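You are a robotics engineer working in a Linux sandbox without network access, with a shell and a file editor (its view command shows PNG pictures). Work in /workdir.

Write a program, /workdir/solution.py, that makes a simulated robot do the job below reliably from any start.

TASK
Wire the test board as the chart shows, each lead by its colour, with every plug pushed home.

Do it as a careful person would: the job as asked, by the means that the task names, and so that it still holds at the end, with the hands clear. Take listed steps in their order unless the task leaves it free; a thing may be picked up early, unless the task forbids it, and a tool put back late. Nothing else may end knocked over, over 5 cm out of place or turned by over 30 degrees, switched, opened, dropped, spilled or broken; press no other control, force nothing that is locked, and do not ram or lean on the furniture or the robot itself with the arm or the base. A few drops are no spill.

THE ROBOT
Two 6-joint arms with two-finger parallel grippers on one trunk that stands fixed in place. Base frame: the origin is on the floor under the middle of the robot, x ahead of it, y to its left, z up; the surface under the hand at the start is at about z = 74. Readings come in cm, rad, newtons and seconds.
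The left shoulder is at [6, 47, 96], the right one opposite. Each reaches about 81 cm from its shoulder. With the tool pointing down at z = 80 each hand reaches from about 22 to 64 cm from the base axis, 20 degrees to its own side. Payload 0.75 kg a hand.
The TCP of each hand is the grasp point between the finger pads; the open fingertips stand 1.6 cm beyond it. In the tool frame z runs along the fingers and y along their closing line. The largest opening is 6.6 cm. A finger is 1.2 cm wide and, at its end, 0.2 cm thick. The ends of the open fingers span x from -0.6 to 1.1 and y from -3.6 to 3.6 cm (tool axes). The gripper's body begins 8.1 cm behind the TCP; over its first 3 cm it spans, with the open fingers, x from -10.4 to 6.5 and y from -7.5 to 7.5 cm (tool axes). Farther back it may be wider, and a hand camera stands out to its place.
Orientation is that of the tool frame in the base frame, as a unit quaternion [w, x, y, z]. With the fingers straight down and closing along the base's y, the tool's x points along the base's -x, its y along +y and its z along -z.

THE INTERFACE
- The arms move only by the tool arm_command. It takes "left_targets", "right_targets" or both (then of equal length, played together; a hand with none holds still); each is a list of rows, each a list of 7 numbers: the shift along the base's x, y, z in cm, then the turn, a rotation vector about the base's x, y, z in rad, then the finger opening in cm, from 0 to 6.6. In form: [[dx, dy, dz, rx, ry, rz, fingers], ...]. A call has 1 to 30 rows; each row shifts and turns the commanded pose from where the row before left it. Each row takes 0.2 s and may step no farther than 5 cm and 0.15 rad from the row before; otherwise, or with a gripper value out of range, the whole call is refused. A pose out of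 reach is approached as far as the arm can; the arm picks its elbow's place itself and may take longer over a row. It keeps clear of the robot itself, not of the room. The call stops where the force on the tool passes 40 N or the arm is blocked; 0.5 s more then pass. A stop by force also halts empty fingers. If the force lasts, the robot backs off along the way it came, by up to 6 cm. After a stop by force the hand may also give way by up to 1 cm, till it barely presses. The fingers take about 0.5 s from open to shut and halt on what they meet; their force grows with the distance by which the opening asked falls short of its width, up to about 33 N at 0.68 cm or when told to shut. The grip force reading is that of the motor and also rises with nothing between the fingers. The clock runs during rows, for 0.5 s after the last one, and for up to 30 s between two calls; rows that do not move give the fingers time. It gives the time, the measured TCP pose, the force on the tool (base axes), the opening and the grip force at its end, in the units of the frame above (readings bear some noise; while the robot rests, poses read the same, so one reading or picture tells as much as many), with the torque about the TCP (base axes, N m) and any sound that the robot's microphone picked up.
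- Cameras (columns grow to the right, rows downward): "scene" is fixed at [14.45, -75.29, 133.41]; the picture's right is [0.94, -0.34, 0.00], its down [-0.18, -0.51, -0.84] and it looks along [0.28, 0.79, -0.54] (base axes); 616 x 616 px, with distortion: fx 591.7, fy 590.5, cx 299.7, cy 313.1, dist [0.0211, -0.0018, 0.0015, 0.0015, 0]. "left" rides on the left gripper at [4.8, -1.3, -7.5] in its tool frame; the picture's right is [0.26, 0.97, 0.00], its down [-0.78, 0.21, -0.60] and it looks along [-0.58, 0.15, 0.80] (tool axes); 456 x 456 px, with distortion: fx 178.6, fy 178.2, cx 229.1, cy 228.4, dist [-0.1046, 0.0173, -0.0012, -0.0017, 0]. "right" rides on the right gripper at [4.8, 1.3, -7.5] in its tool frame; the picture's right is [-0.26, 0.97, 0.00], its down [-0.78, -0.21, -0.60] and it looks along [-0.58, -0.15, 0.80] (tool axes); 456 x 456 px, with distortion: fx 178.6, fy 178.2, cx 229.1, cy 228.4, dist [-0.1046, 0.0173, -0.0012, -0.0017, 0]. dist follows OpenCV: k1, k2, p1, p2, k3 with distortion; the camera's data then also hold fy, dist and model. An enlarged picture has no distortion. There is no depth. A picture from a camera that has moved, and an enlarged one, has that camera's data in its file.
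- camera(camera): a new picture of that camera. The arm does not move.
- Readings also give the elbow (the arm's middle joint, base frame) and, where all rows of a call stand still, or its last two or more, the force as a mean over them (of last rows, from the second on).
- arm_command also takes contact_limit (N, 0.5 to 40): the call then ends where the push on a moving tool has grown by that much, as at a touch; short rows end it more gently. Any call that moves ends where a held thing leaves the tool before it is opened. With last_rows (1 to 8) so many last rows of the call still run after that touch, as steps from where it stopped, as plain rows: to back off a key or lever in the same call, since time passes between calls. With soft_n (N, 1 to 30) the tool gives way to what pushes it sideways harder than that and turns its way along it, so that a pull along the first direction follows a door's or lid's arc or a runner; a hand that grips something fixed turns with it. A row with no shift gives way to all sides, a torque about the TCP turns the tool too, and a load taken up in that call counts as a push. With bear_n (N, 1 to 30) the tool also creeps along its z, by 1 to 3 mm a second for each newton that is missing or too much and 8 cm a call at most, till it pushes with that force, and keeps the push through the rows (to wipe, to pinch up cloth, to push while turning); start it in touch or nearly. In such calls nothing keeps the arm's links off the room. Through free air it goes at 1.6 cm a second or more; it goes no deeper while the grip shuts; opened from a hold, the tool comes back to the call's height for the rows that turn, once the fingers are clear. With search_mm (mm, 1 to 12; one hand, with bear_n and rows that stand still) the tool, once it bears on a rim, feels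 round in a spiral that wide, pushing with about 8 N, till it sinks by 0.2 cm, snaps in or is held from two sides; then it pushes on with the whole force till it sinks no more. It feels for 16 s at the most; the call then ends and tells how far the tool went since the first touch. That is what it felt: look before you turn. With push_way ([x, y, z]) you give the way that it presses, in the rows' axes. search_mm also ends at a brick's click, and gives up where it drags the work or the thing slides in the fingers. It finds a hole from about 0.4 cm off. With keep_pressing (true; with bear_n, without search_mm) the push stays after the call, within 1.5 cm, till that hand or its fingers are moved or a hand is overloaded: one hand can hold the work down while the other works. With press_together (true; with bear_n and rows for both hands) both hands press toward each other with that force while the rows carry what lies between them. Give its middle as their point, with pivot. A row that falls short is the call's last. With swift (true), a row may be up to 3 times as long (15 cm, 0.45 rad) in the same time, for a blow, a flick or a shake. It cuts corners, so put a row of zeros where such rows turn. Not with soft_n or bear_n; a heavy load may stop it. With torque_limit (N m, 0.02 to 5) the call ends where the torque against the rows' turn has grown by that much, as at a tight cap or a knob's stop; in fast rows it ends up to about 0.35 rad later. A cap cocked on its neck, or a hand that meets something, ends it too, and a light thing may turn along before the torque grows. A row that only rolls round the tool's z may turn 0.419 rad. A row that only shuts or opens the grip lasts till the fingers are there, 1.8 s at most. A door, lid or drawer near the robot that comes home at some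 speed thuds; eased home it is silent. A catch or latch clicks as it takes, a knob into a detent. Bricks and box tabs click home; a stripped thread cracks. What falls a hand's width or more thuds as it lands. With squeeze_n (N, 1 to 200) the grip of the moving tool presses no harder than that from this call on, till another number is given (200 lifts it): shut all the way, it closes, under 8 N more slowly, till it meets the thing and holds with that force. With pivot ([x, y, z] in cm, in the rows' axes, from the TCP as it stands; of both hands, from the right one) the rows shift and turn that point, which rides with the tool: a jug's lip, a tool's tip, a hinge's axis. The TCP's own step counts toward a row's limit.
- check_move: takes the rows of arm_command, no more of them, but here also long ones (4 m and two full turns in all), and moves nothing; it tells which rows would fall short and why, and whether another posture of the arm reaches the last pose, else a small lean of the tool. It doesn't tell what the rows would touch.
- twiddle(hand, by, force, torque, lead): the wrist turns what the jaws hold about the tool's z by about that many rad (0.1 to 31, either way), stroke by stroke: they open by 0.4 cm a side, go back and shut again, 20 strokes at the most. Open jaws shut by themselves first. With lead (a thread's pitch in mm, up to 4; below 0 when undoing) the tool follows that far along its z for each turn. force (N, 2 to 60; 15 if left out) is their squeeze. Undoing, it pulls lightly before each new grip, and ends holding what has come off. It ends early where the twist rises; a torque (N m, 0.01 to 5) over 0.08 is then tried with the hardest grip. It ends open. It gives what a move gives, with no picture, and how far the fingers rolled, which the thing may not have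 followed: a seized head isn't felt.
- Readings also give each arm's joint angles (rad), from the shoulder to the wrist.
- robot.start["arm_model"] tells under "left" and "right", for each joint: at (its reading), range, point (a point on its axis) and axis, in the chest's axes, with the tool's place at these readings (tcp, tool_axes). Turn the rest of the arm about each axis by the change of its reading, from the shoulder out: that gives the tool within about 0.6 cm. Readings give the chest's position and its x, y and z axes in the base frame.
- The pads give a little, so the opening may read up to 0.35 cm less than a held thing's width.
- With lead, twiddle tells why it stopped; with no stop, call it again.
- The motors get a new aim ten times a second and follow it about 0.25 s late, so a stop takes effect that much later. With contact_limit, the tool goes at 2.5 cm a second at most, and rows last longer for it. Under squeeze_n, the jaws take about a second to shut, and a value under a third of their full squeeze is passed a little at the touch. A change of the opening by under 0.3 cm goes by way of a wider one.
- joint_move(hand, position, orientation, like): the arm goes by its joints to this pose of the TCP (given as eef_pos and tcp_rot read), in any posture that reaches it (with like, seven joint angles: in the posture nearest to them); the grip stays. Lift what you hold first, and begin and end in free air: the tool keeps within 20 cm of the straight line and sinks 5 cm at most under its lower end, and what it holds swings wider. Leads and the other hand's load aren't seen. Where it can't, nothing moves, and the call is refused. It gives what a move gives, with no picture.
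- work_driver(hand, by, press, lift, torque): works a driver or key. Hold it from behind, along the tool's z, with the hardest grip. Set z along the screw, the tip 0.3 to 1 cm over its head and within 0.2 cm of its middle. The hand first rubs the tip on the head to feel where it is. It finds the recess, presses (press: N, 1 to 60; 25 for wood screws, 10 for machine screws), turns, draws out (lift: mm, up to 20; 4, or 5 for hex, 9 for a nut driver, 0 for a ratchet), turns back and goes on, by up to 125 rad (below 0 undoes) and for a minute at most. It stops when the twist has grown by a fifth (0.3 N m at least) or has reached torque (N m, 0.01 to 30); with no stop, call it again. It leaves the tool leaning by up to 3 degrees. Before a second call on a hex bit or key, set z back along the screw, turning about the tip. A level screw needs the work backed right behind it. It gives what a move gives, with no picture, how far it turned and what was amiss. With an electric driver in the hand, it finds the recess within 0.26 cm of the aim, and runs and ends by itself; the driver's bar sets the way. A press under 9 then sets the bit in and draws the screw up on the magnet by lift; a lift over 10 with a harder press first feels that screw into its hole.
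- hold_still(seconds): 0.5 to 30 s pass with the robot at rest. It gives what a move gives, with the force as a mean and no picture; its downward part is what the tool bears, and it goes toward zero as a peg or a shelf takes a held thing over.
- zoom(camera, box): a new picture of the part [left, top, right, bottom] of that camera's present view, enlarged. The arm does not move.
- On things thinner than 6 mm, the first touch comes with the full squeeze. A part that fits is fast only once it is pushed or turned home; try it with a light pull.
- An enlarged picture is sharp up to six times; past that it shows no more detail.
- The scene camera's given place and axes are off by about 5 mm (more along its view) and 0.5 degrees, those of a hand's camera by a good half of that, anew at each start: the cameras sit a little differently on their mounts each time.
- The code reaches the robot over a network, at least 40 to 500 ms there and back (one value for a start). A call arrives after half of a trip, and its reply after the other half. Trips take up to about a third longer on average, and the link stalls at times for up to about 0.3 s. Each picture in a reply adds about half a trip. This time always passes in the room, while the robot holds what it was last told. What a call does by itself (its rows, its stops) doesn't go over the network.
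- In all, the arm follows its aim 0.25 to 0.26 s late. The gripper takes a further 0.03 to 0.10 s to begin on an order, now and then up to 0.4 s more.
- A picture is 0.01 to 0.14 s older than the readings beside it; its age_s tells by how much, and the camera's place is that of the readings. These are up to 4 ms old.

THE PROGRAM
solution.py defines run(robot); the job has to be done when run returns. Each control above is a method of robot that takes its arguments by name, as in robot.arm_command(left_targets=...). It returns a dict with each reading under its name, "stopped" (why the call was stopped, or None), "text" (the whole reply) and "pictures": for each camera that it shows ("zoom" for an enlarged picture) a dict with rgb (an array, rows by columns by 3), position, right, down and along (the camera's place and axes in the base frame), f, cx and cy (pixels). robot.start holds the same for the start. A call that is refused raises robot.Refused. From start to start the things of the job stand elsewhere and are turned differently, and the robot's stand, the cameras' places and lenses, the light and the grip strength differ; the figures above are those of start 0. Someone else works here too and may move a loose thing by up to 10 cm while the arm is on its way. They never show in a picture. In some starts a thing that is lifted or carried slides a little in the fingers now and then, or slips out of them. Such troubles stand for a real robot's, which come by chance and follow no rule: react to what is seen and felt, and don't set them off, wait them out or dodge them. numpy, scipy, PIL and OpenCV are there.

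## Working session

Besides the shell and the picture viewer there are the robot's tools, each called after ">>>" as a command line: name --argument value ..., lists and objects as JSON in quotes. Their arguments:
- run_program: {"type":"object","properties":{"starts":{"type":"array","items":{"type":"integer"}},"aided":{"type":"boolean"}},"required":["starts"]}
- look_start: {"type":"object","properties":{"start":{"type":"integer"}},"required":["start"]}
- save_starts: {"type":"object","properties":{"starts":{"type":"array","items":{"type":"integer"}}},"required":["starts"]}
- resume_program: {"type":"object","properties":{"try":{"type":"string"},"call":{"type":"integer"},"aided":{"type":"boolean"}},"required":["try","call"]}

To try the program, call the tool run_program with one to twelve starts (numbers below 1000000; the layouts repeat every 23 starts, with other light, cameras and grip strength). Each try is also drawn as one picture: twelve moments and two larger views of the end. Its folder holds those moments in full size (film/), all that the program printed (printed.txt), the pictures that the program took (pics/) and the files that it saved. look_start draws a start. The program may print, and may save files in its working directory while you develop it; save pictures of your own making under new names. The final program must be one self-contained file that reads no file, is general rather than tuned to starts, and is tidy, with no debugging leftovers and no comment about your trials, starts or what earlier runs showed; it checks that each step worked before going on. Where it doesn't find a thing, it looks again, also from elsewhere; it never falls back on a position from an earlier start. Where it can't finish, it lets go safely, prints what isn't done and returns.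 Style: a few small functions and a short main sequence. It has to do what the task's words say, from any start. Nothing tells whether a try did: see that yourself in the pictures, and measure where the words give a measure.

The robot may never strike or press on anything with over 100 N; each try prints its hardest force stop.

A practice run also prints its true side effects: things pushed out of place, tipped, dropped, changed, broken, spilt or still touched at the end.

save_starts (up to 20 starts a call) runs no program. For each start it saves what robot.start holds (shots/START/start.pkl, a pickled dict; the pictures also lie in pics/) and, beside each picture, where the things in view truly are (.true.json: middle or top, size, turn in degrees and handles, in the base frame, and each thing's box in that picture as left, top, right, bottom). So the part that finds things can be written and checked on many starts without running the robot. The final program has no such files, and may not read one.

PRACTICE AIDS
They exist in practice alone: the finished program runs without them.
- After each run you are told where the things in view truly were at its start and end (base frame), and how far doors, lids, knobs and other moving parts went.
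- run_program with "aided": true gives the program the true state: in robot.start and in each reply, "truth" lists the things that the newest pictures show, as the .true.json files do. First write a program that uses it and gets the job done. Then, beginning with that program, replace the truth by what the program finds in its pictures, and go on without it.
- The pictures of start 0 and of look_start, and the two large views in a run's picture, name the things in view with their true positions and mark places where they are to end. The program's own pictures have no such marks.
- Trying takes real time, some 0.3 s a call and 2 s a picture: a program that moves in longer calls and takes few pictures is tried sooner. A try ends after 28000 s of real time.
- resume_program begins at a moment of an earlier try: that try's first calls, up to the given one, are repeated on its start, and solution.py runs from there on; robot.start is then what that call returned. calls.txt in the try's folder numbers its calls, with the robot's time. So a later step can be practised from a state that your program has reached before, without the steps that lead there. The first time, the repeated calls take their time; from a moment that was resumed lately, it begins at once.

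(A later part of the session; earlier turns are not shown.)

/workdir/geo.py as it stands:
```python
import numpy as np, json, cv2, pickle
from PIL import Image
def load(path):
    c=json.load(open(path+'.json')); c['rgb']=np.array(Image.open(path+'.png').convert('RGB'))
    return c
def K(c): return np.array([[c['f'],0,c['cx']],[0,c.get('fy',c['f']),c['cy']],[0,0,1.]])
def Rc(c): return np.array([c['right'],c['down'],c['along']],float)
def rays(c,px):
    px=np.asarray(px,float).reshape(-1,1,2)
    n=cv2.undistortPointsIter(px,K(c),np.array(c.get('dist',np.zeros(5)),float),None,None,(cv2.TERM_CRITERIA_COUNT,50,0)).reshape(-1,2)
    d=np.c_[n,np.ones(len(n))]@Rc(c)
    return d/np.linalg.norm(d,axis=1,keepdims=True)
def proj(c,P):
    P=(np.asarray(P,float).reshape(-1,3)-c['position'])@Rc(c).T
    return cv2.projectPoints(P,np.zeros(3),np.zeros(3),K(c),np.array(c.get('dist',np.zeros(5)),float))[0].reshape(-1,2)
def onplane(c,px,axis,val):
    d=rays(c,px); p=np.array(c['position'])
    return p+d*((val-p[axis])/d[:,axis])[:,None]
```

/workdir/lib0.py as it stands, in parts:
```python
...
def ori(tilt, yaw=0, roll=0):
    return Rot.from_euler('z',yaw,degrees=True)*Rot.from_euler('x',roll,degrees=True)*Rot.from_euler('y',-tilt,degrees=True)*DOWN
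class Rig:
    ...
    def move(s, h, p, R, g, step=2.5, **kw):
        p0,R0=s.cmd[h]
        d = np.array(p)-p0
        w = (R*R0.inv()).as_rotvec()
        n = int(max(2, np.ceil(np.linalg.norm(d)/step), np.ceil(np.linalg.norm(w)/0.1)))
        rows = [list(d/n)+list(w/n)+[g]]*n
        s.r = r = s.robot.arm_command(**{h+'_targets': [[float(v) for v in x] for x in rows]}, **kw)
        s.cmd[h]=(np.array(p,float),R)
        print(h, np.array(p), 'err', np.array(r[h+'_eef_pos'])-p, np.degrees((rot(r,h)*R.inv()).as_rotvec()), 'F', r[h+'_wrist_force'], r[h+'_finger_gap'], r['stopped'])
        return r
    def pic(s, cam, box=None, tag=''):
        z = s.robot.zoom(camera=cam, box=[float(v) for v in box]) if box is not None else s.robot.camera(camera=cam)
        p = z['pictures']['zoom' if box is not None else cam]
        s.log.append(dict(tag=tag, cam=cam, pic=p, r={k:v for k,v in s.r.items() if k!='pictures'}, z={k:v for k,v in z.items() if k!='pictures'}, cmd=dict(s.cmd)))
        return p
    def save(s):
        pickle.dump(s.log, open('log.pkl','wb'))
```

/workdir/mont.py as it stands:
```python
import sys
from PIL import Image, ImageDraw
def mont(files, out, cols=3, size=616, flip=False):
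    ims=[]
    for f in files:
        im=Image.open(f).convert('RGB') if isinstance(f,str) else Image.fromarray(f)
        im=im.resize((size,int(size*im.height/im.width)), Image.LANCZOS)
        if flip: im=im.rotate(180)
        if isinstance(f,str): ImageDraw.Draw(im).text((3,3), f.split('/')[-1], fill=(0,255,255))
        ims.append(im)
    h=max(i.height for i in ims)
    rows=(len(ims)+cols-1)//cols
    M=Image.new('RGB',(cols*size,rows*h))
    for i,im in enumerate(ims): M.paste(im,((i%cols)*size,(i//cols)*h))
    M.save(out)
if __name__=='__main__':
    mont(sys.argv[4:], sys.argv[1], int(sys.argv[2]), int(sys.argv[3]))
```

View /workdir/pics/m.png

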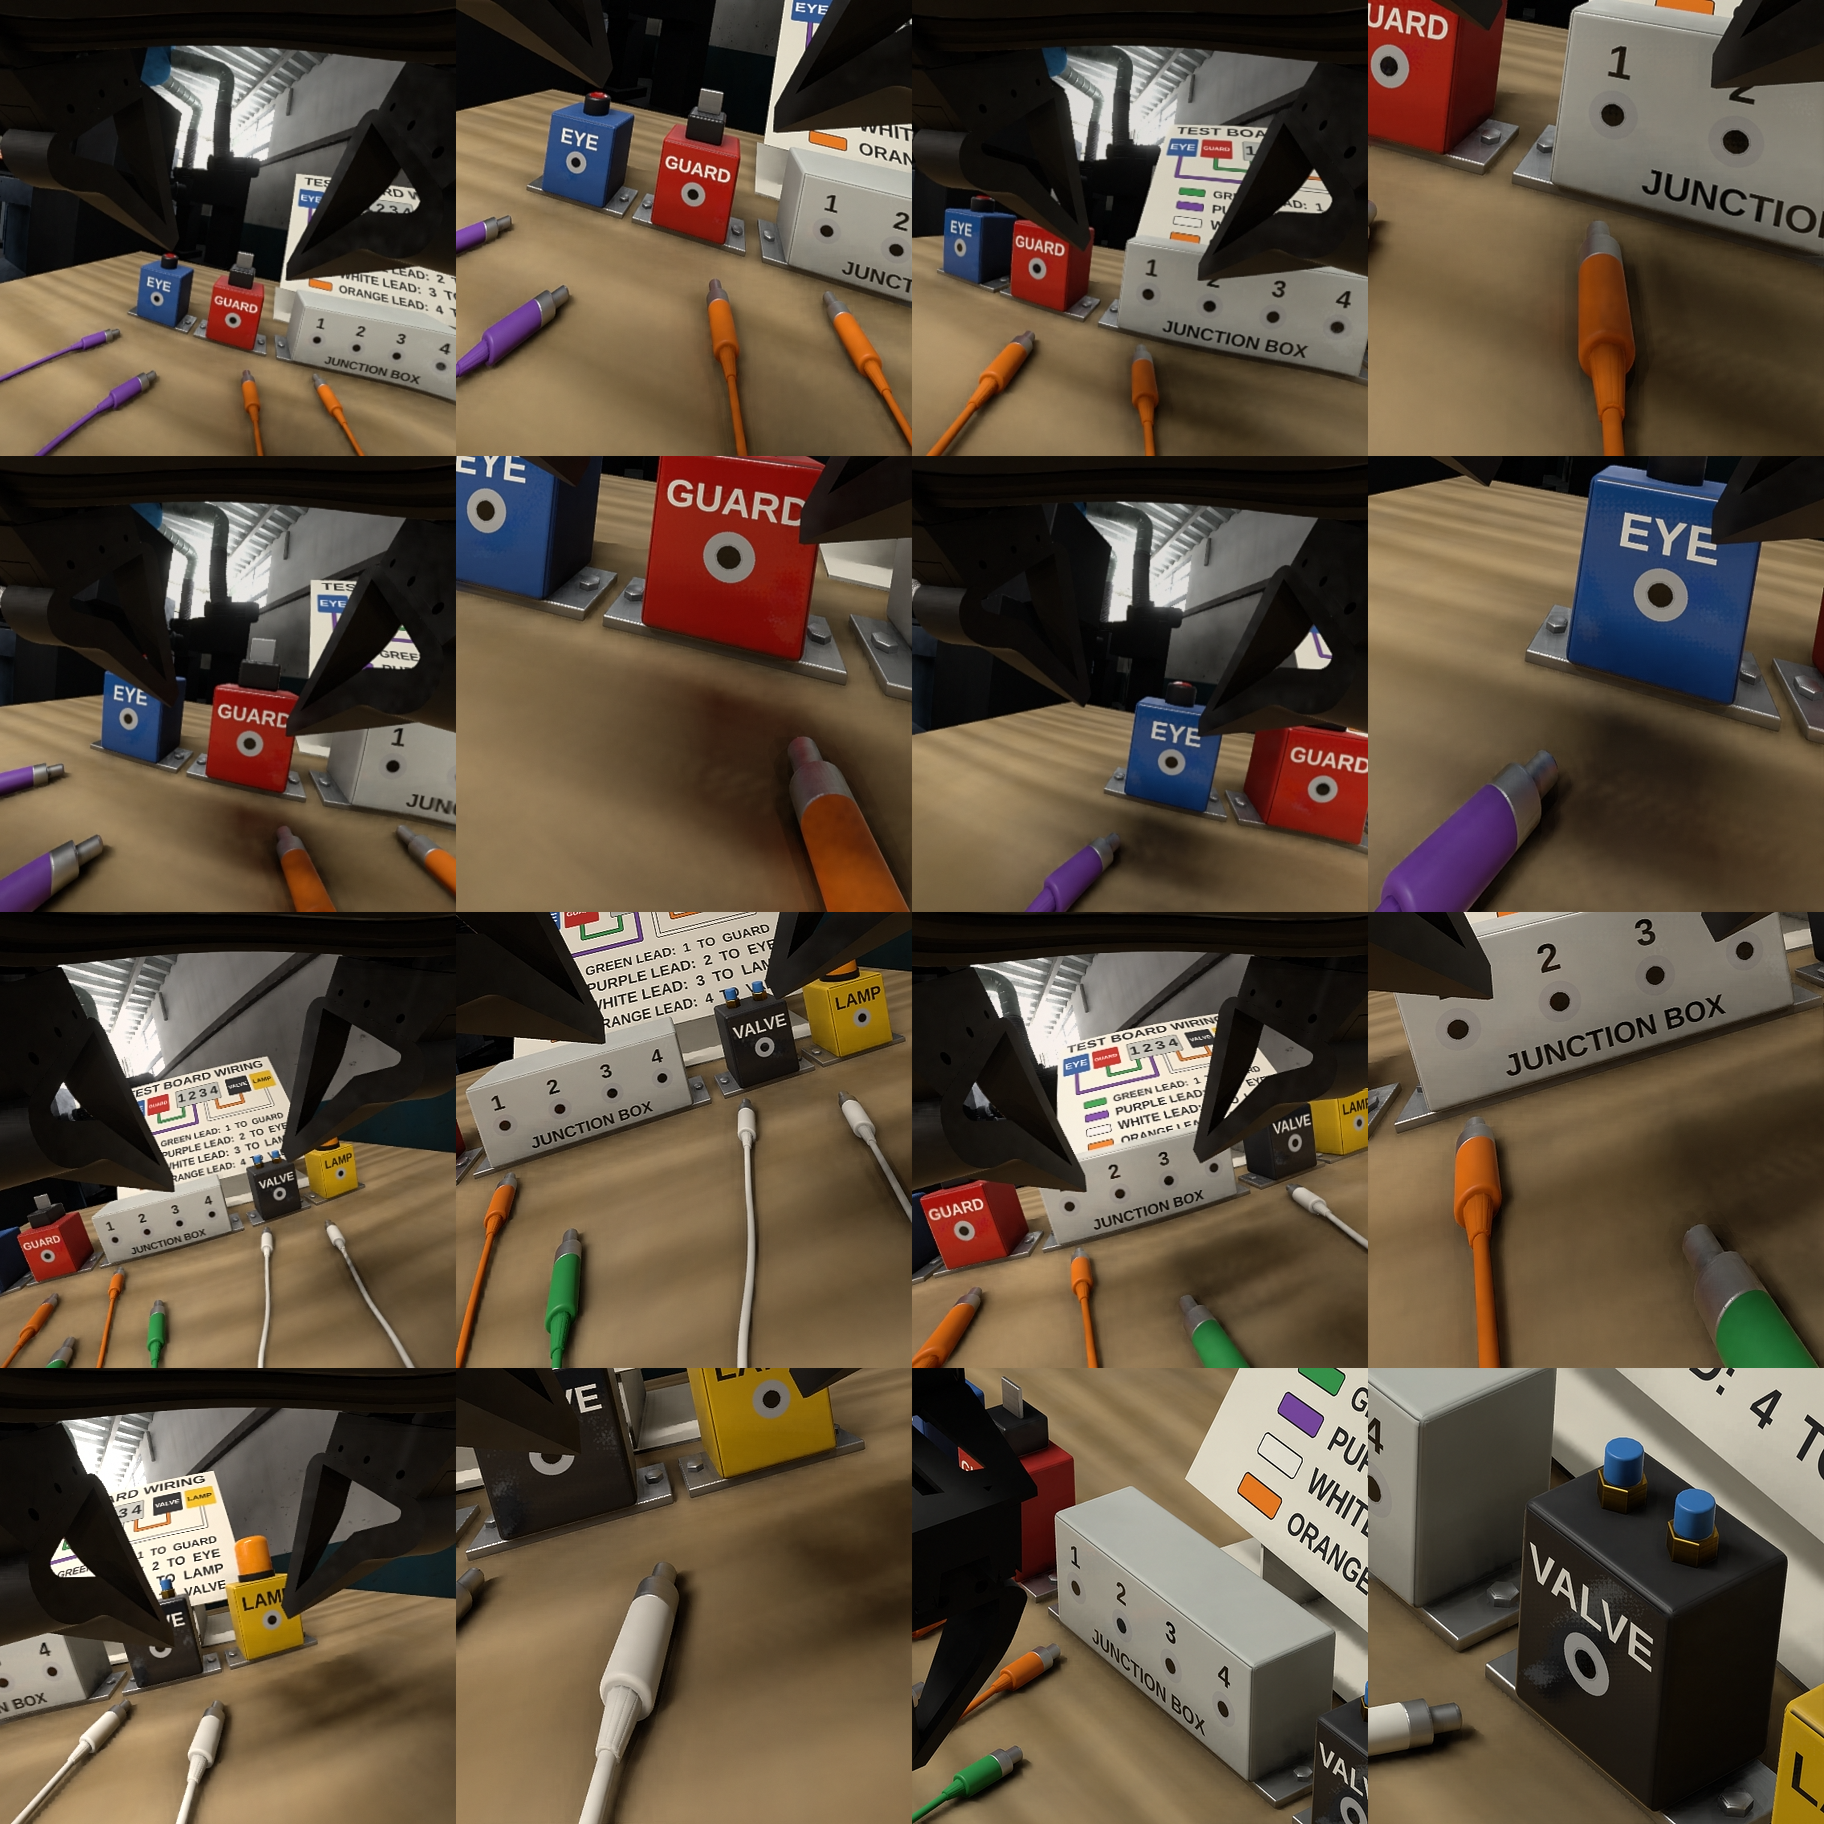

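```bash
cd /workdir && cat > t_sock.py <<'EOF'
import pickle, sys
from geo import *
from mont import mont
np.set_printoptions(precision=2,suppress=True,linewidth=150)
def discs(rgb):
    v=rgb.max(2).astype(np.float32)
    v=cv2.GaussianBlur(v,(0,0),0.7)
    out=[]
    bg=cv2.morphologyEx(v,cv2.MORPH_CLOSE,cv2.getStructuringElement(cv2.MORPH_ELLIPSE,(51,51)))
    m=(v<0.6*bg).astype(np.uint8)
    cs,_=cv2.findContours(m,cv2.RETR_LIST,cv2.CHAIN_APPROX_NONE)
    for c in cs:
        if len(c)<10: continue
        (x,y),(a,b),an=cv2.fitEllipse(c)
        A=cv2.contourArea(c)
        if a<2 or b>60 or b/a>4 or abs(A/(np.pi*a*b/4)-1)>0.06 or not (0<x<m.shape[1]-1 and 0<y<m.shape[0]-1) or not m[int(y+.5),int(x+.5)]: continue
        out.append((x,y,a,b))
    return np.array(out).reshape(-1,4)
if __name__=='__main__':
  for s in (20,14,3,6):
    L=pickle.load(open(f'runs/005_start{s}/log.pkl','rb'))
    print(s)
    for l in L:
        if l['cam']!='scene': continue
        c=l['pic']; D=discs(c['rgb'])
        if not len(D): continue
        P=onplane(c,D[:,:2],2,77.9); dia=D[:,3]*np.linalg.norm(P-c['position'],axis=1)/c['f']
        for p,d in zip(P,dia):
            if 0.6<d<1.2: print('  ',p[:2],round(d,2),end='')
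        print()
EOF
python3 t_sock.py
```

```text
20
   [53.94 26.49] 1.05
   [53.94 14.88] 1.0
   [53.95 14.88] 1.01   [53.96  3.76] 0.96   [53.96 -1.29] 0.95   [53.95 -6.33] 0.95   [ 53.96 -11.4 ] 0.95   [ 53.96 -22.5 ] 0.94
   [53.94 -1.27] 0.97   [53.94 -6.32] 0.96   [ 53.95 -11.38] 0.95   [ 53.94 -22.48] 0.95   [ 53.94 -34.11] 0.97
   [ 53.95 -11.37] 0.96   [ 53.94 -22.48] 0.95   [ 53.93 -34.11] 0.97
14

   [53.21  4.36] 0.95
   [ 53.53 -21.28] 0.95   [ 53.39 -10.43] 0.96   [53.32 -5.48] 0.94   [53.25 -0.57] 0.94   [53.21  4.38] 0.91
   [ 53.52 -21.31] 1.0
   [ 53.65 -32.7 ] 1.06
3
   [54.77 27.67] 1.02   [54.74 16.08] 1.0
   [54.77 27.67] 1.02   [54.74 16.08] 0.98   [54.72  5.  ] 0.95
   [54.76 16.08] 0.95   [54.73  5.  ] 0.9   [54.71 -0.04] 0.87   [54.7  -5.06] 0.89   [ 54.7  -10.11] 0.92   [ 54.68 -21.16] 0.91
   [ 54.69 -10.1 ] 0.93   [ 54.66 -21.15] 0.96   [ 54.62 -32.69] 0.99
   [ 54.66 -21.14] 0.95   [ 54.62 -32.68] 1.01
6
   [54.88 27.96] 0.98
   [54.94 16.5 ] 0.95
```

```bash
cd /workdir && cat > t_ortho.py <<'EOF'
import pickle, sys
from geo import *
from t_sock import discs
from scipy.optimize import least_squares
from scipy.spatial.transform import Rotation as Rot
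np.set_printoptions(precision=2,suppress=True,linewidth=150)
SY=np.array([30,18.5,7.5,2.5,-2.5,-7.5,-18.5,-30])
L=pickle.load(open('runs/005_start14/log.pkl','rb'))
outs=[]
for i,y0 in ((7,30),(5,18.5),(3,5),(11,0),(13,-18.5),(15,-30)):
    c=dict(L[i]['pic']); cf=dict(L[i-1]['pic'])
    b=np.array([53.35,-2.95,78.2])
    D=discs(cf['rgb']); S=b+np.c_[0*SY,SY,0*SY]
    U=proj(cf,S)
    obs=[]
    for k,u in enumerate(U):
        d=np.linalg.norm(D[:,:2]-u,axis=1)
        if d.min()<16: obs.append((k,D[d.argmin(),:2]))
    def cam(c,x):
        c=dict(c); R=Rot.from_rotvec(x[3:]); c['position']=c['position']+x[:3]
        for k in('right','down','along'): c[k]=R.apply(c[k])
        return c
    f=lambda x: np.r_[np.concatenate([proj(cam(cf,x),S[k])[0]-u for k,u in obs]),x[:3]/1.0,x[3:]/0.1]
    r=least_squares(f,np.zeros(6)); print(i,[k for k,u in obs],r.x[:3],np.degrees(r.x[3:]),np.abs(r.fun[:-6]).max())
    c=cam(c,r.x)
    yy,zz=np.meshgrid(np.arange(y0+6,y0-6,-0.02),np.arange(5,-5,-0.02))
    u=proj(c,b+np.c_[0*yy.ravel(),yy.ravel(),zz.ravel()]).reshape(*yy.shape,2).astype(np.float32)
    im=cv2.remap(c['rgb'],u[...,0],u[...,1],cv2.INTER_CUBIC)
    for k in range(0,600,50):
        cv2.line(im,(k,0),(k,8),(0,255,0)); cv2.line(im,(0,k),(8,k),(0,255,0))
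    outs.append(im)
Image.fromarray(np.vstack([np.hstack(outs[:3]),np.hstack(outs[3:])])).save('pics/m.png')
EOF
python3 t_ortho.py
```

```text
Traceback (most recent call last):
  File "/workdir/t_ortho.py", line 24, in <module>
    r=least_squares(f,np.zeros(6)); print(i,[k for k,u in obs],r.x[:3],np.degrees(r.x[3:]),np.abs(r.fun[:-6]).max())
  File "/workdir/t_ortho.py", line 23, in <lambda>
    f=lambda x: np.r_[np.concatenate([proj(cam(cf,x),S[k])[0]-u for k,u in obs]),x[:3]/1.0,x[3:]/0.1]
                      ~~~~~~~~~~~~~~^^^^^^^^^^^^^^^^^^^^^^^^^^^^^^^^^^^^^^^^^^^^
ValueError: need at least one array to concatenate
```

View /workdir/pics/m.png

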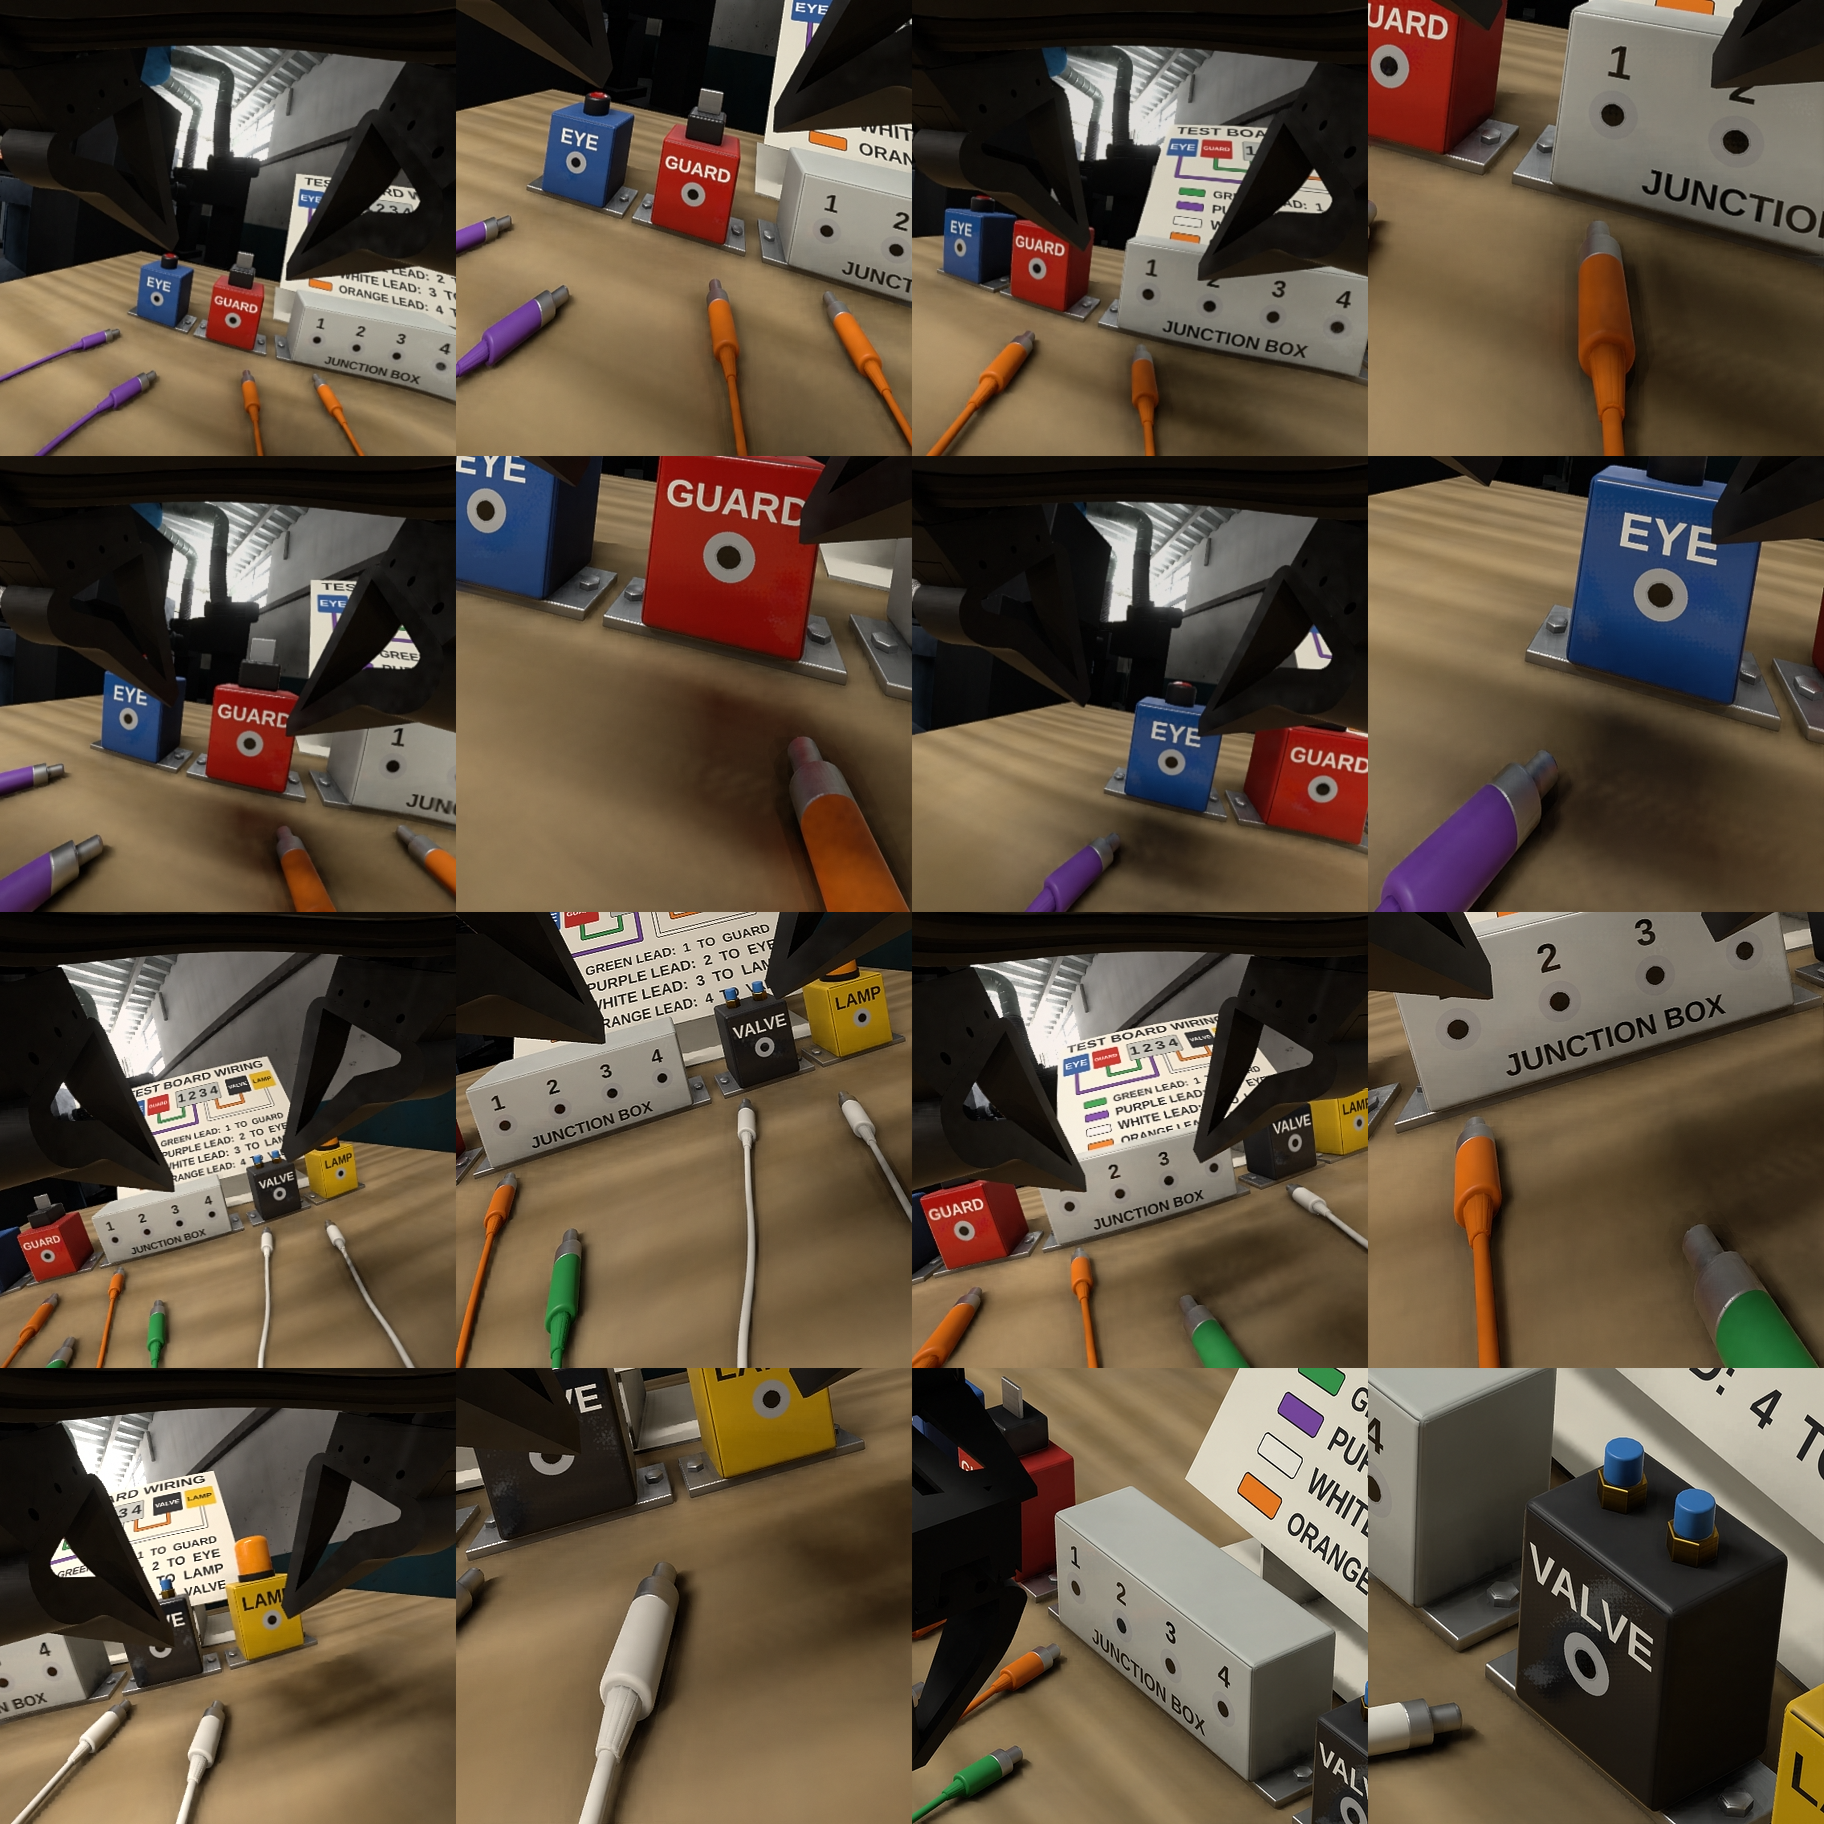

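```bash
cd /workdir && cat > t1.py <<'EOF'
import pickle
from geo import *
from t_sock import discs
np.set_printoptions(precision=1,suppress=True,linewidth=150)
SY=np.array([30,18.5,7.5,2.5,-2.5,-7.5,-18.5,-30])
L=pickle.load(open('runs/005_start14/log.pkl','rb'))
for i in (2,6,10):
    cf=L[i]['pic']; S=np.array([53.35,-2.95,78.2])+np.c_[0*SY,SY,0*SY]
    print(proj(cf,S).tolist().__len__(), proj(cf,S).ravel()); print(discs(cf['rgb']).ravel())
EOF
python3 t1.py
```

```text
8 [ 420.   220.   346.3  196.7  245.8  168.4  191.5  155.   135.3  142.4   80.1  131.2  -64.8   95.4 -900.5 -194.1]
[353.7 361.9   5.4   8.4 384.8 346.8   7.    9.6  44.3 330.2   5.2  11.   17.5 303.2   8.5  14.8 330.5 186.9   7.2   9.3 219.2 161.1  10.2  11.1
 157.9 149.1  10.4  12.4  94.4 138.5  11.   12.   30.2 128.1  10.9  13.2]
8 [    217.4     168.4      87.4     140.7     -53.4     108.6    -206.4      60.8    -616.1     -73.4   -1738.3    -433.1  -14671.8   -4320.5
 -120139.   -34078.5]
[353.9 362.1   5.7   8.1 384.8 346.8   6.8   9.2  44.1 330.2   5.3  12.1  17.2 303.5   9.1  15.2 196.  149.   10.4  12.2  44.5 122.1  11.8  13.4]
8 [738.4  22.4 435.2 121.  315.9 145.6 260.1 158.2 206.4 171.6 157.5 184.8  71.9 210.3   7.5 230.3]
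[ 55.2 348.9   7.3  10.1 397.5 335.3   4.6  11.9 421.8 309.1   7.8  14.3   8.1 244.7   4.4   7.5  72.3 224.4   5.3   7.4  72.5 224.5  14.7  19.1
 153.6 199.9   7.5   8.6 198.5 186.8   8.5   9.3 247.5 173.7   8.8   9.2 297.7 161.    8.4   9.6 403.4 136.6   8.3   9.6]
```

```bash
cd /workdir && python3 - <<'EOF'
s=open('t_ortho.py').read()
s=s.replace("""    obs=[]
    for k,u in enumerate(U):
        d=np.linalg.norm(D[:,:2]-u,axis=1)
        if d.min()<16: obs.append((k,D[d.argmin(),:2]))
""","""    best=[]
    for u0 in U:
      for d0 in D[:,:2]:
        if np.linalg.norm(u0-d0)>45: continue
        obs=[]
        for k,u in enumerate(U+d0-u0):
            d=np.linalg.norm(D[:,:2]-u,axis=1)
            if d.min()<24: obs.append((k,D[d.argmin(),:2]))
        sc=len(obs)-np.linalg.norm(u0-d0)/50
        if not best or sc>best[0]: best=[sc,obs]
    obs=best[1]
""")
open('t_ortho.py','w').write(s)
EOF
python3 t_ortho.py
```

```text
7 [0, 1] [0.69 0.25 0.05] [ 4.12 -3.    5.2 ] 0.0639507067227214
5 [0, 1, 2] [ 1.31  1.34 -0.34] [ 3.2  -1.31  2.46] 0.21472022672941193
3 [1, 2, 3, 4, 5] [ 1.11  1.47 -0.48] [ 3.47 -0.07  2.52] 0.13955351192635135
11 [1, 2, 3, 4, 5, 6, 7] [-1.14  0.69  0.18] [1.96 2.76 1.5 ] 0.20848196738677416
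13 [2, 3, 4, 5, 7] [-1.36  0.67  0.11] [1.77 3.42 0.96] 0.11052770418405089
15 [7] [-0.14  0.05 -0.42] [ 1.62  4.17 -0.04] 0.04148888542820828
```

View /workdir/pics/m.png

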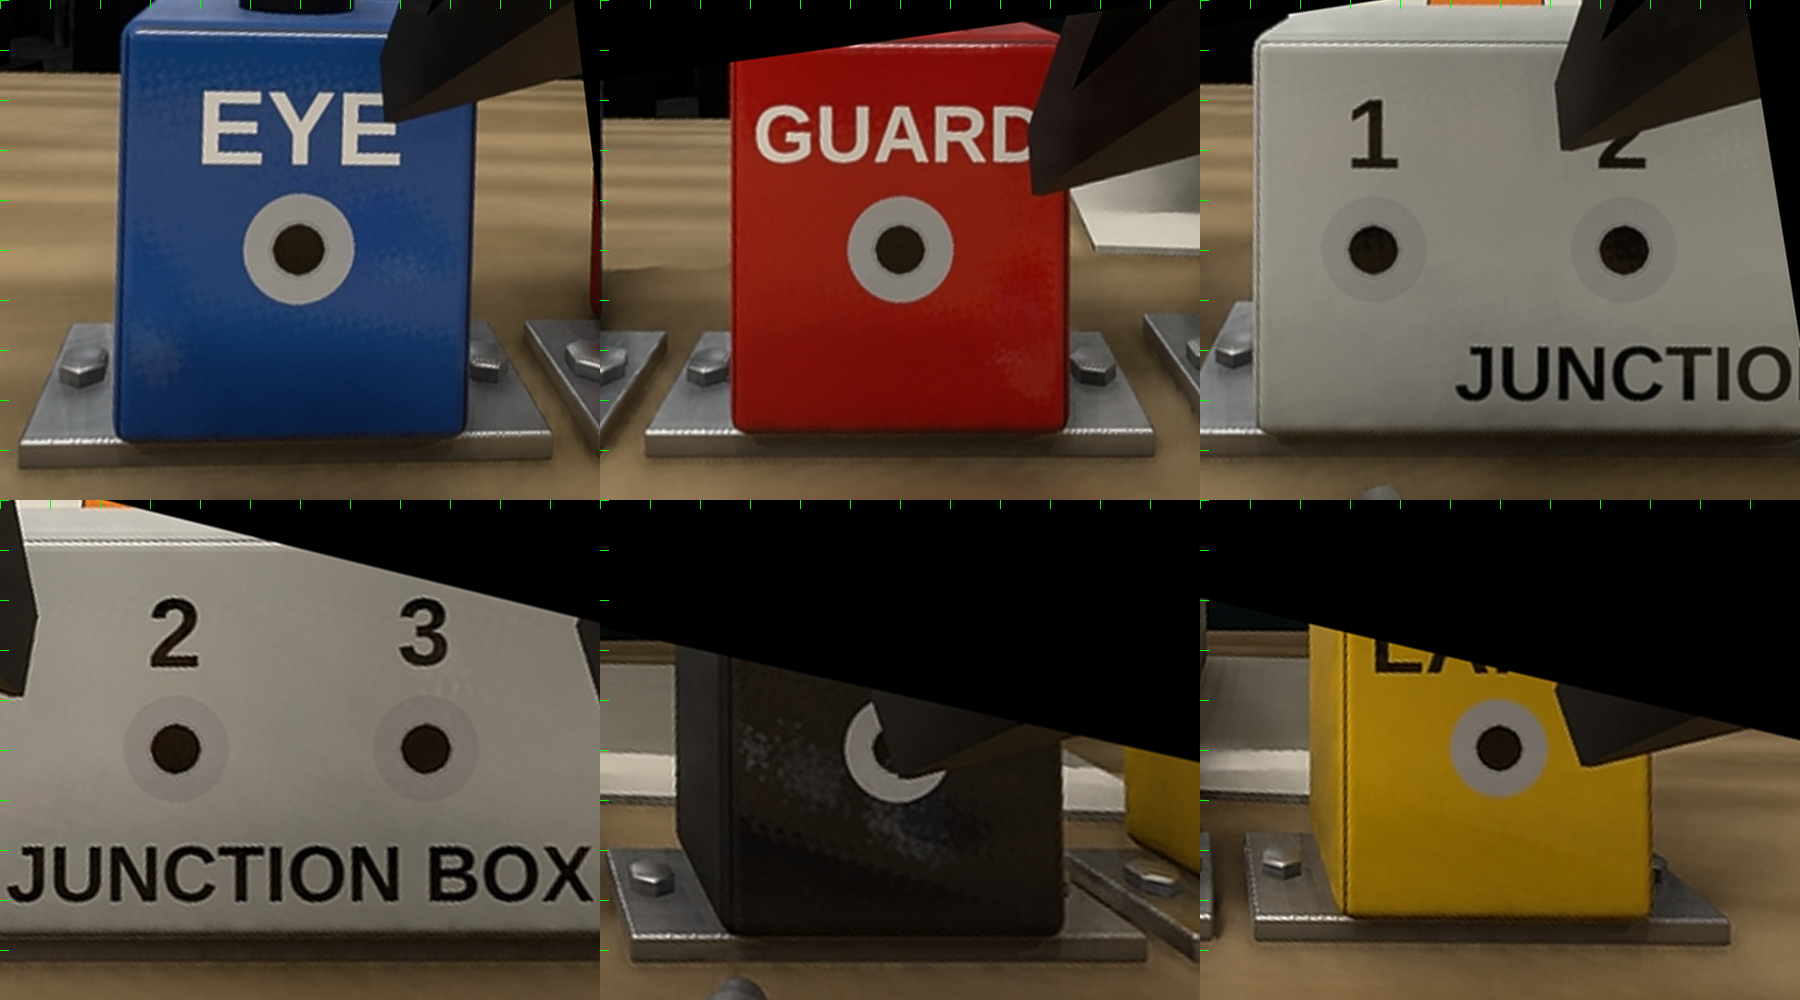

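```bash
cd /workdir && sed -i "s/^        print(h, np.array(p)/        s.note(h, np.array(p)/" lib0.py && cat >> lib0.py <<'EOF'
    def note(s,*a):
        print(*a, file=open('notes.txt','a'))
EOF
cat > solution.py <<'EOF'
import sys; sys.path.insert(0,'/workdir')
from lib0 import *
def run(robot):
    g=Rig(robot); rng=np.random.default_rng(1)
    pickle.dump(robot.start,open('start.pkl','wb'))
    g.move('right',[30,-28,100],ori(0),6.6)
    g.move('left',[36,22,100],ori(0),6.6)
    for h,sg in (('left',1),):
        for i in range(26):
            y=rng.uniform(0,28); 
            g.move(h,[rng.uniform(38,47),sg*y,rng.uniform(84,90)],ori(rng.uniform(25,55),rng.uniform(-25,15),rng.uniform(-15,5)),6.6); g.pic(h,[58,0,398,340],tag='cal')
        p=np.array([47.,3,86]); R=ori(40)
        g.move(h,p,R,6.6); g.pic(h,[98,30,358,290],tag='step')
        for ax in (2,1,0):
            for d in [.3]*3+[-.3]*6+[.3]*3:
                p=p+np.eye(3)[ax]*d*(1.5 if ax==2 else 1)
                g.move(h,p,R,6.6); g.pic(h,[98,30,358,290],tag='step')
    g.save()
EOF
```

```text
(no output)
```

>>> run_program --starts '[14,3]'

```text
start 14: the program ran to its end; ended at 94 s after 128 calls; force stops 0; side effects: none; picture: runs/006_start14/film.png
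truly, at the start (base frame, cm): green lead middle [29.0, -1.4, 74.4]; green plug middle [40.5, 5.1, 74.7], turned -80.0 degrees; green plug middle [42.0, -3.4, 74.7], turned -80.0 degrees; purple lead middle [33.7, 32.2, 74.3]; purple plug middle [46.8, 30.8, 74.7], turned -115.0 degrees; purple plug middle [43.2, 23.0, 74.7], turned -115.0 degrees; white lead middle [35.8, -16.5, 74.3]; white plug middle [49.0, -16.9, 74.7], turned -111.0 degrees; white plug middle [46.0, -24.9, 74.7], turned -111.0 degrees; orange lead middle [36.0, 4.8, 74.3]; orange plug middle [47.1, 12.0, 74.7], turned -76.0 degrees; orange plug middle [49.2, 3.6, 74.7], turned -76.0 degrees; wiring chart middle [72.4, -13.2, 90.3], turned -95.0 degrees
truly, at the end (base frame, cm): green lead middle [29.0, -1.4, 74.4]; green plug middle [40.5, 5.1, 74.7], turned -80.0 degrees; green plug middle [42.0, -3.4, 74.7], turned -80.0 degrees; purple lead middle [33.7, 32.2, 74.3]; purple plug middle [46.8, 30.8, 74.7], turned -115.0 degrees; purple plug middle [43.2, 23.0, 74.7], turned -115.0 degrees; white lead middle [35.8, -16.5, 74.3]; white plug middle [49.0, -16.9, 74.7], turned -111.0 degrees; white plug middle [46.0, -24.9, 74.7], turned -111.0 degrees; orange lead middle [36.0, 4.8, 74.3]; orange plug middle [47.1, 12.0, 74.7], turned -76.0 degrees; orange plug middle [49.2, 3.6, 74.7], turned -76.0 degrees; wiring chart middle [72.4, -13.2, 90.3], turned -95.0 degrees

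start 3: the program ran to its end; ended at 91 s after 128 calls; force stops 0; side effects: none; picture: runs/006_start3/film.png
truly, at the start (base frame, cm): green lead middle [29.5, -14.2, 74.3]; green plug middle [37.5, -3.6, 74.7], turned -56.0 degrees; green plug middle [42.3, -10.8, 74.7], turned -56.0 degrees; purple lead middle [30.6, 26.0, 74.3]; purple plug middle [43.0, 30.6, 74.7], turned -89.0 degrees; purple plug middle [43.2, 22.0, 74.7], turned -89.0 degrees; white lead middle [33.3, -30.6, 74.3]; white plug middle [45.5, -25.5, 74.7], turned -86.0 degrees; white plug middle [46.1, -34.1, 74.7], turned -86.0 degrees; orange lead middle [31.3, 4.9, 74.3]; orange plug middle [42.8, 11.5, 74.7], turned -79.0 degrees; orange plug middle [44.3, 3.0, 74.7], turned -79.0 degrees; wiring chart middle [71.3, -9.2, 90.3], turned -88.0 degrees
truly, at the end (base frame, cm): green lead middle [29.5, -14.2, 74.3]; green plug middle [37.5, -3.6, 74.7], turned -56.0 degrees; green plug middle [42.3, -10.8, 74.7], turned -56.0 degrees; purple lead middle [30.6, 26.0, 74.3]; purple plug middle [43.0, 30.6, 74.7], turned -89.0 degrees; purple plug middle [43.2, 22.0, 74.7], turned -89.0 degrees; white lead middle [33.3, -30.6, 74.3]; white plug middle [45.5, -25.5, 74.7], turned -86.0 degrees; white plug middle [46.1, -34.1, 74.7], turned -86.0 degrees; orange lead middle [31.3, 4.9, 74.3]; orange plug middle [42.8, 11.5, 74.7], turned -79.0 degrees; orange plug middle [44.3, 3.0, 74.7], turned -79.0 degrees; wiring chart middle [71.3, -9.2, 90.3], turned -88.0 degrees
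```

```bash
cd /workdir && cat > vis0.py <<'EOF'
import numpy as np, cv2, copy
from scipy.spatial.transform import Rotation as Rot
from scipy.ndimage import map_coordinates
SY=np.array([30,18.5,7.5,2.5,-2.5,-7.5,-18.5,-30])
class View:
    def __init__(s,pic):
        s.rgb=pic['rgb']; s.p=np.array(pic['position'],float)
        s.R=Rot.from_matrix(np.array([pic['right'],pic['down'],pic['along']],float).T).as_matrix()
        s.f=pic['f']; s.c=np.array([pic['cx'],pic['cy']])
    def project(s,P):
        q=(np.asarray(P,float)-s.p)@s.R
        return q[...,:2]/np.maximum(q[...,2:],0.5)*s.f+s.c
    def moved(s,x,pivot=None):
        v=copy.copy(s); Q=Rot.from_rotvec(x[3:6]).as_matrix()
        pivot=s.p if pivot is None else pivot
        v.R=Q@s.R; v.p=pivot+Q@(s.p-pivot)+x[:3]
        return v
    def ray(s,u):
        u=np.asarray(u,float)
        return np.concatenate([(u-s.c)/s.f,np.ones(u.shape[:-1]+(1,))],-1)@s.R.T
def sample(img,u):
    return map_coordinates(img,[u[...,1],u[...,0]],order=1,mode='constant',cval=np.nan)
def board_edges(b):
    P=[];T=[];S=[];kind=[]
    for k,y in enumerate(SY):
        for r,sg,n in ((0.5,1,16),(1.05,-1,28)):
            if r>1 and 2<=k<=5: continue
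            a=np.arange(n)*2*np.pi/n
            P.append(np.c_[0*a,y+r*np.cos(a),r*np.sin(a)]); T.append(sg*np.c_[0*a,np.cos(a),np.sin(a)]); kind+= [0 if r<1 else 1]*n
    return np.vstack(P)+b,np.vstack(T),np.array(kind)
def find_edges(img,u,nrm,reach):
    t=np.arange(-reach-1,reach+1.01,0.5)
    prof=sample(img,u[:,None]+t[None,:,None]*nrm[:,None])
    g=np.nan_to_num(prof[:,2:]-prof[:,:-2]); t=t[1:-1]
    i=np.clip(g.argmax(1),1,len(t)-2); k=np.arange(len(u))
    a,b,c=g[k,i-1],g[k,i],g[k,i+1]
    off=t[i]+0.25*(a-c)/np.minimum(a-2*b+c,-1e-6)
    return off, np.where((b>=a)&(b>=c),b,0)
def normals(v,P,N,axis=np.array([1.,0,0])):
    u=v.project(P); t=v.project(P+0.01*np.cross(axis,N))-u
    n=np.c_[t[:,1],-t[:,0]]; n/=np.linalg.norm(n,axis=1,keepdims=True)+1e-12
    n*=np.sign(((v.project(P+0.01*N)-u)*n).sum(1))[:,None]
    return u,n
EOF
cat > t2.py <<'EOF'
import pickle, sys
from vis0 import *
from t_sock import discs
from scipy.optimize import least_squares
np.set_printoptions(precision=2,suppress=True,linewidth=150)
def coarse(v,b):
    D=discs(v.rgb)[:,:2]; S=b+np.c_[0*SY,SY,0*SY]
    best=(-1,None)
    for s in S:
        for d in D:
            a=s-v.p; a/=np.linalg.norm(a); r=v.ray(d); r/=np.linalg.norm(r)
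            w=np.cross(r,a)
            if np.linalg.norm(w)>0.2: continue
            U=v.moved(np.r_[0,0,0,w]).project(S)
            dd=np.linalg.norm(U[:,None]-D[None],axis=2); ok=dd.min(1)<0.09*v.f
            sc=ok.sum()-np.linalg.norm(w)*5
            if sc>best[0]: best=(sc,S[ok],D[dd.argmin(1)][ok])
    if best[1] is None: return None,0
    f=lambda x: np.r_[(v.moved(x).project(best[1])-best[2]).ravel(),x[:3]/1.0,x[3:]/0.06]
    return v.moved(least_squares(f,np.zeros(6),loss='soft_l1').x), len(best[1])
def fine(v,b,extra=None):
    img=cv2.GaussianBlur(np.sqrt(v.rgb.min(2).astype(np.float32)),(0,0),0.7)
    P,N,kind=board_edges(b)
    if extra is not None: P=np.vstack([P,extra[0]+b]); N=np.vstack([N,extra[1]])
    v0=v; x=np.zeros(6)
    for reach in (4,3,2,1.5):
        u,n=normals(v,P,N); off,st=find_edges(img,u,n,reach); ok=st>0.5
        tgt=u+off[:,None]*n
        f=lambda x: np.r_[((v0.moved(x).project(P[ok])-tgt[ok])*n[ok]).sum(1)/0.3,x[:3]/3.0,x[3:]/0.15]
        r=least_squares(f,x,loss='cauchy'); x=r.x; v=v0.moved(x)
    cov=np.linalg.inv(r.jac.T@r.jac)
    return v,ok.sum(),np.median(np.abs(r.fun[:-6]))*0.3,np.sqrt(np.diag(cov))
if __name__=='__main__':
  for s,b in ((14,[53.35,-2.95,78.2]),):
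    b=np.array(b)
    L=pickle.load(open(f'runs/006_start{s}/log.pkl','rb'))
    for i,l in enumerate(L[:26]):
        v0=View(l['pic']); v,n=coarse(v0,b)
        if n<2: print(i,n); continue
        v,m,res,sd=fine(v,b)
        Q=v.R@v0.R.T; tcp=np.array(l['r']['left_eef_pos'])
        print(i,n,m,round(res,2),tcp,'dTCP',v.p+Q@(tcp-v0.p)-tcp,'rot',np.degrees(Rot.from_matrix(Q).as_rotvec()),'sd',np.degrees(sd[3:]))
    print(l['pic']['f'],l['pic']['cx'],l['pic']['cy'])
EOF
python3 t2.py
```

```text
0 3 120 0.32 [46.66 14.45 85.54] dTCP [1.64 1.5  0.12] rot [ 1.69 -4.16  2.31] sd [0.05 0.5  0.05]
1 1
2 4 130 0.35 [44.99  9.82 85.9 ] dTCP [ 0.73  1.82 -1.2 ] rot [ 3.64 -0.98  1.36] sd [0.04 0.83 0.05]
3 3 126 0.29 [40.4   6.11 88.67] dTCP [ 0.36  1.83 -1.  ] rot [ 3.56 -0.64  1.2 ] sd [0.06 0.96 0.07]
4 1
5 4 120 0.32 [39.02 14.9  88.08] dTCP [ 0.73  1.92 -0.72] rot [ 3.29 -3.42  2.16] sd [0.09 1.1  0.12]
6 2 88 0.33 [42.5   1.35 86.78] dTCP [ 0.29  1.71 -0.86] rot [3.3  0.6  0.78] sd [0.1  0.93 0.13]
7 4 120 0.34 [40.21 16.6  88.35] dTCP [ 0.53  1.9  -1.04] rot [ 3.44 -2.73  1.88] sd [0.09 0.98 0.12]
8 5 108 0.31 [45.33  4.73 88.12] dTCP [ 1.32  2.04 -0.64] rot [ 3.11 -0.68  2.14] sd [0.06 0.93 0.07]
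9 4 138 0.32 [38.83  5.66 89.4 ] dTCP [ 0.73  1.89 -0.54] rot [ 3.35 -1.25  2.19] sd [0.06 1.11 0.07]
10 4 136 0.33 [37.92  7.82 86.78] dTCP [ 0.88  1.87 -0.6 ] rot [ 3.49 -1.85  2.15] sd [0.07 1.46 0.1 ]
11 5 108 0.36 [43.54  6.22 87.45] dTCP [2.23 1.82 0.1 ] rot [2.37 0.64 2.36] sd [0.07 1.04 0.09]
12 1
13 2 88 0.23 [45.68 23.27 88.37] dTCP [ 0.02  1.56 -1.07] rot [ 3.38 -0.4   1.37] sd [0.4  0.54 0.46]
14 3 120 0.26 [38.83 23.53 88.64] dTCP [-0.21  1.49 -1.87] rot [ 3.06 -1.5   0.47] sd [0.08 1.09 0.11]
15 1
16 5 152 0.35 [43.53  3.41 86.35] dTCP [ 1.02  1.95 -0.54] rot [ 3.37 -0.53  2.2 ] sd [0.04 1.   0.04]
17 3 104 0.28 [43.63 24.17 88.49] dTCP [ 0.18  1.69 -1.35] rot [ 3.26 -1.14  1.07] sd [0.11 0.67 0.13]
18 1
19 2 99 0.33 [38.94 19.87 86.74] dTCP [ 0.59  1.87 -1.17] rot [ 3.37 -3.95  1.93] sd [0.14 1.32 0.24]
20 4 120 0.28 [45.15 16.72 88.77] dTCP [ 0.35  1.76 -1.11] rot [ 3.45 -0.71  1.26] sd [0.09 0.59 0.08]
21 3 134 0.33 [39.8   3.59 86.02] dTCP [ 0.82  1.78 -0.94] rot [ 3.73 -0.16  1.43] sd [0.04 1.09 0.04]
22 2 88 0.18 [44.88 27.11 88.32] dTCP [ 0.77  1.82 -0.37] rot [ 3.02 -3.19  2.21] sd [0.25 0.46 0.36]
23 5 137 0.35 [42.25 19.6  85.03] dTCP [ 1.68  1.49 -0.53] rot [ 1.89 -5.73  1.94] sd [0.06 0.95 0.07]
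24 4 120 0.29 [44.76 14.63 86.17] dTCP [ 1.39  1.73 -0.27] rot [ 2.6  -3.62  2.28] sd [0.06 0.72 0.07]
25 4 120 0.32 [41.58 26.96 85.44] dTCP [1.69 0.83 0.11] rot [ 0.39 -6.05  0.78] sd [0.06 0.93 0.1 ]
203.4 227.1 307.6
```

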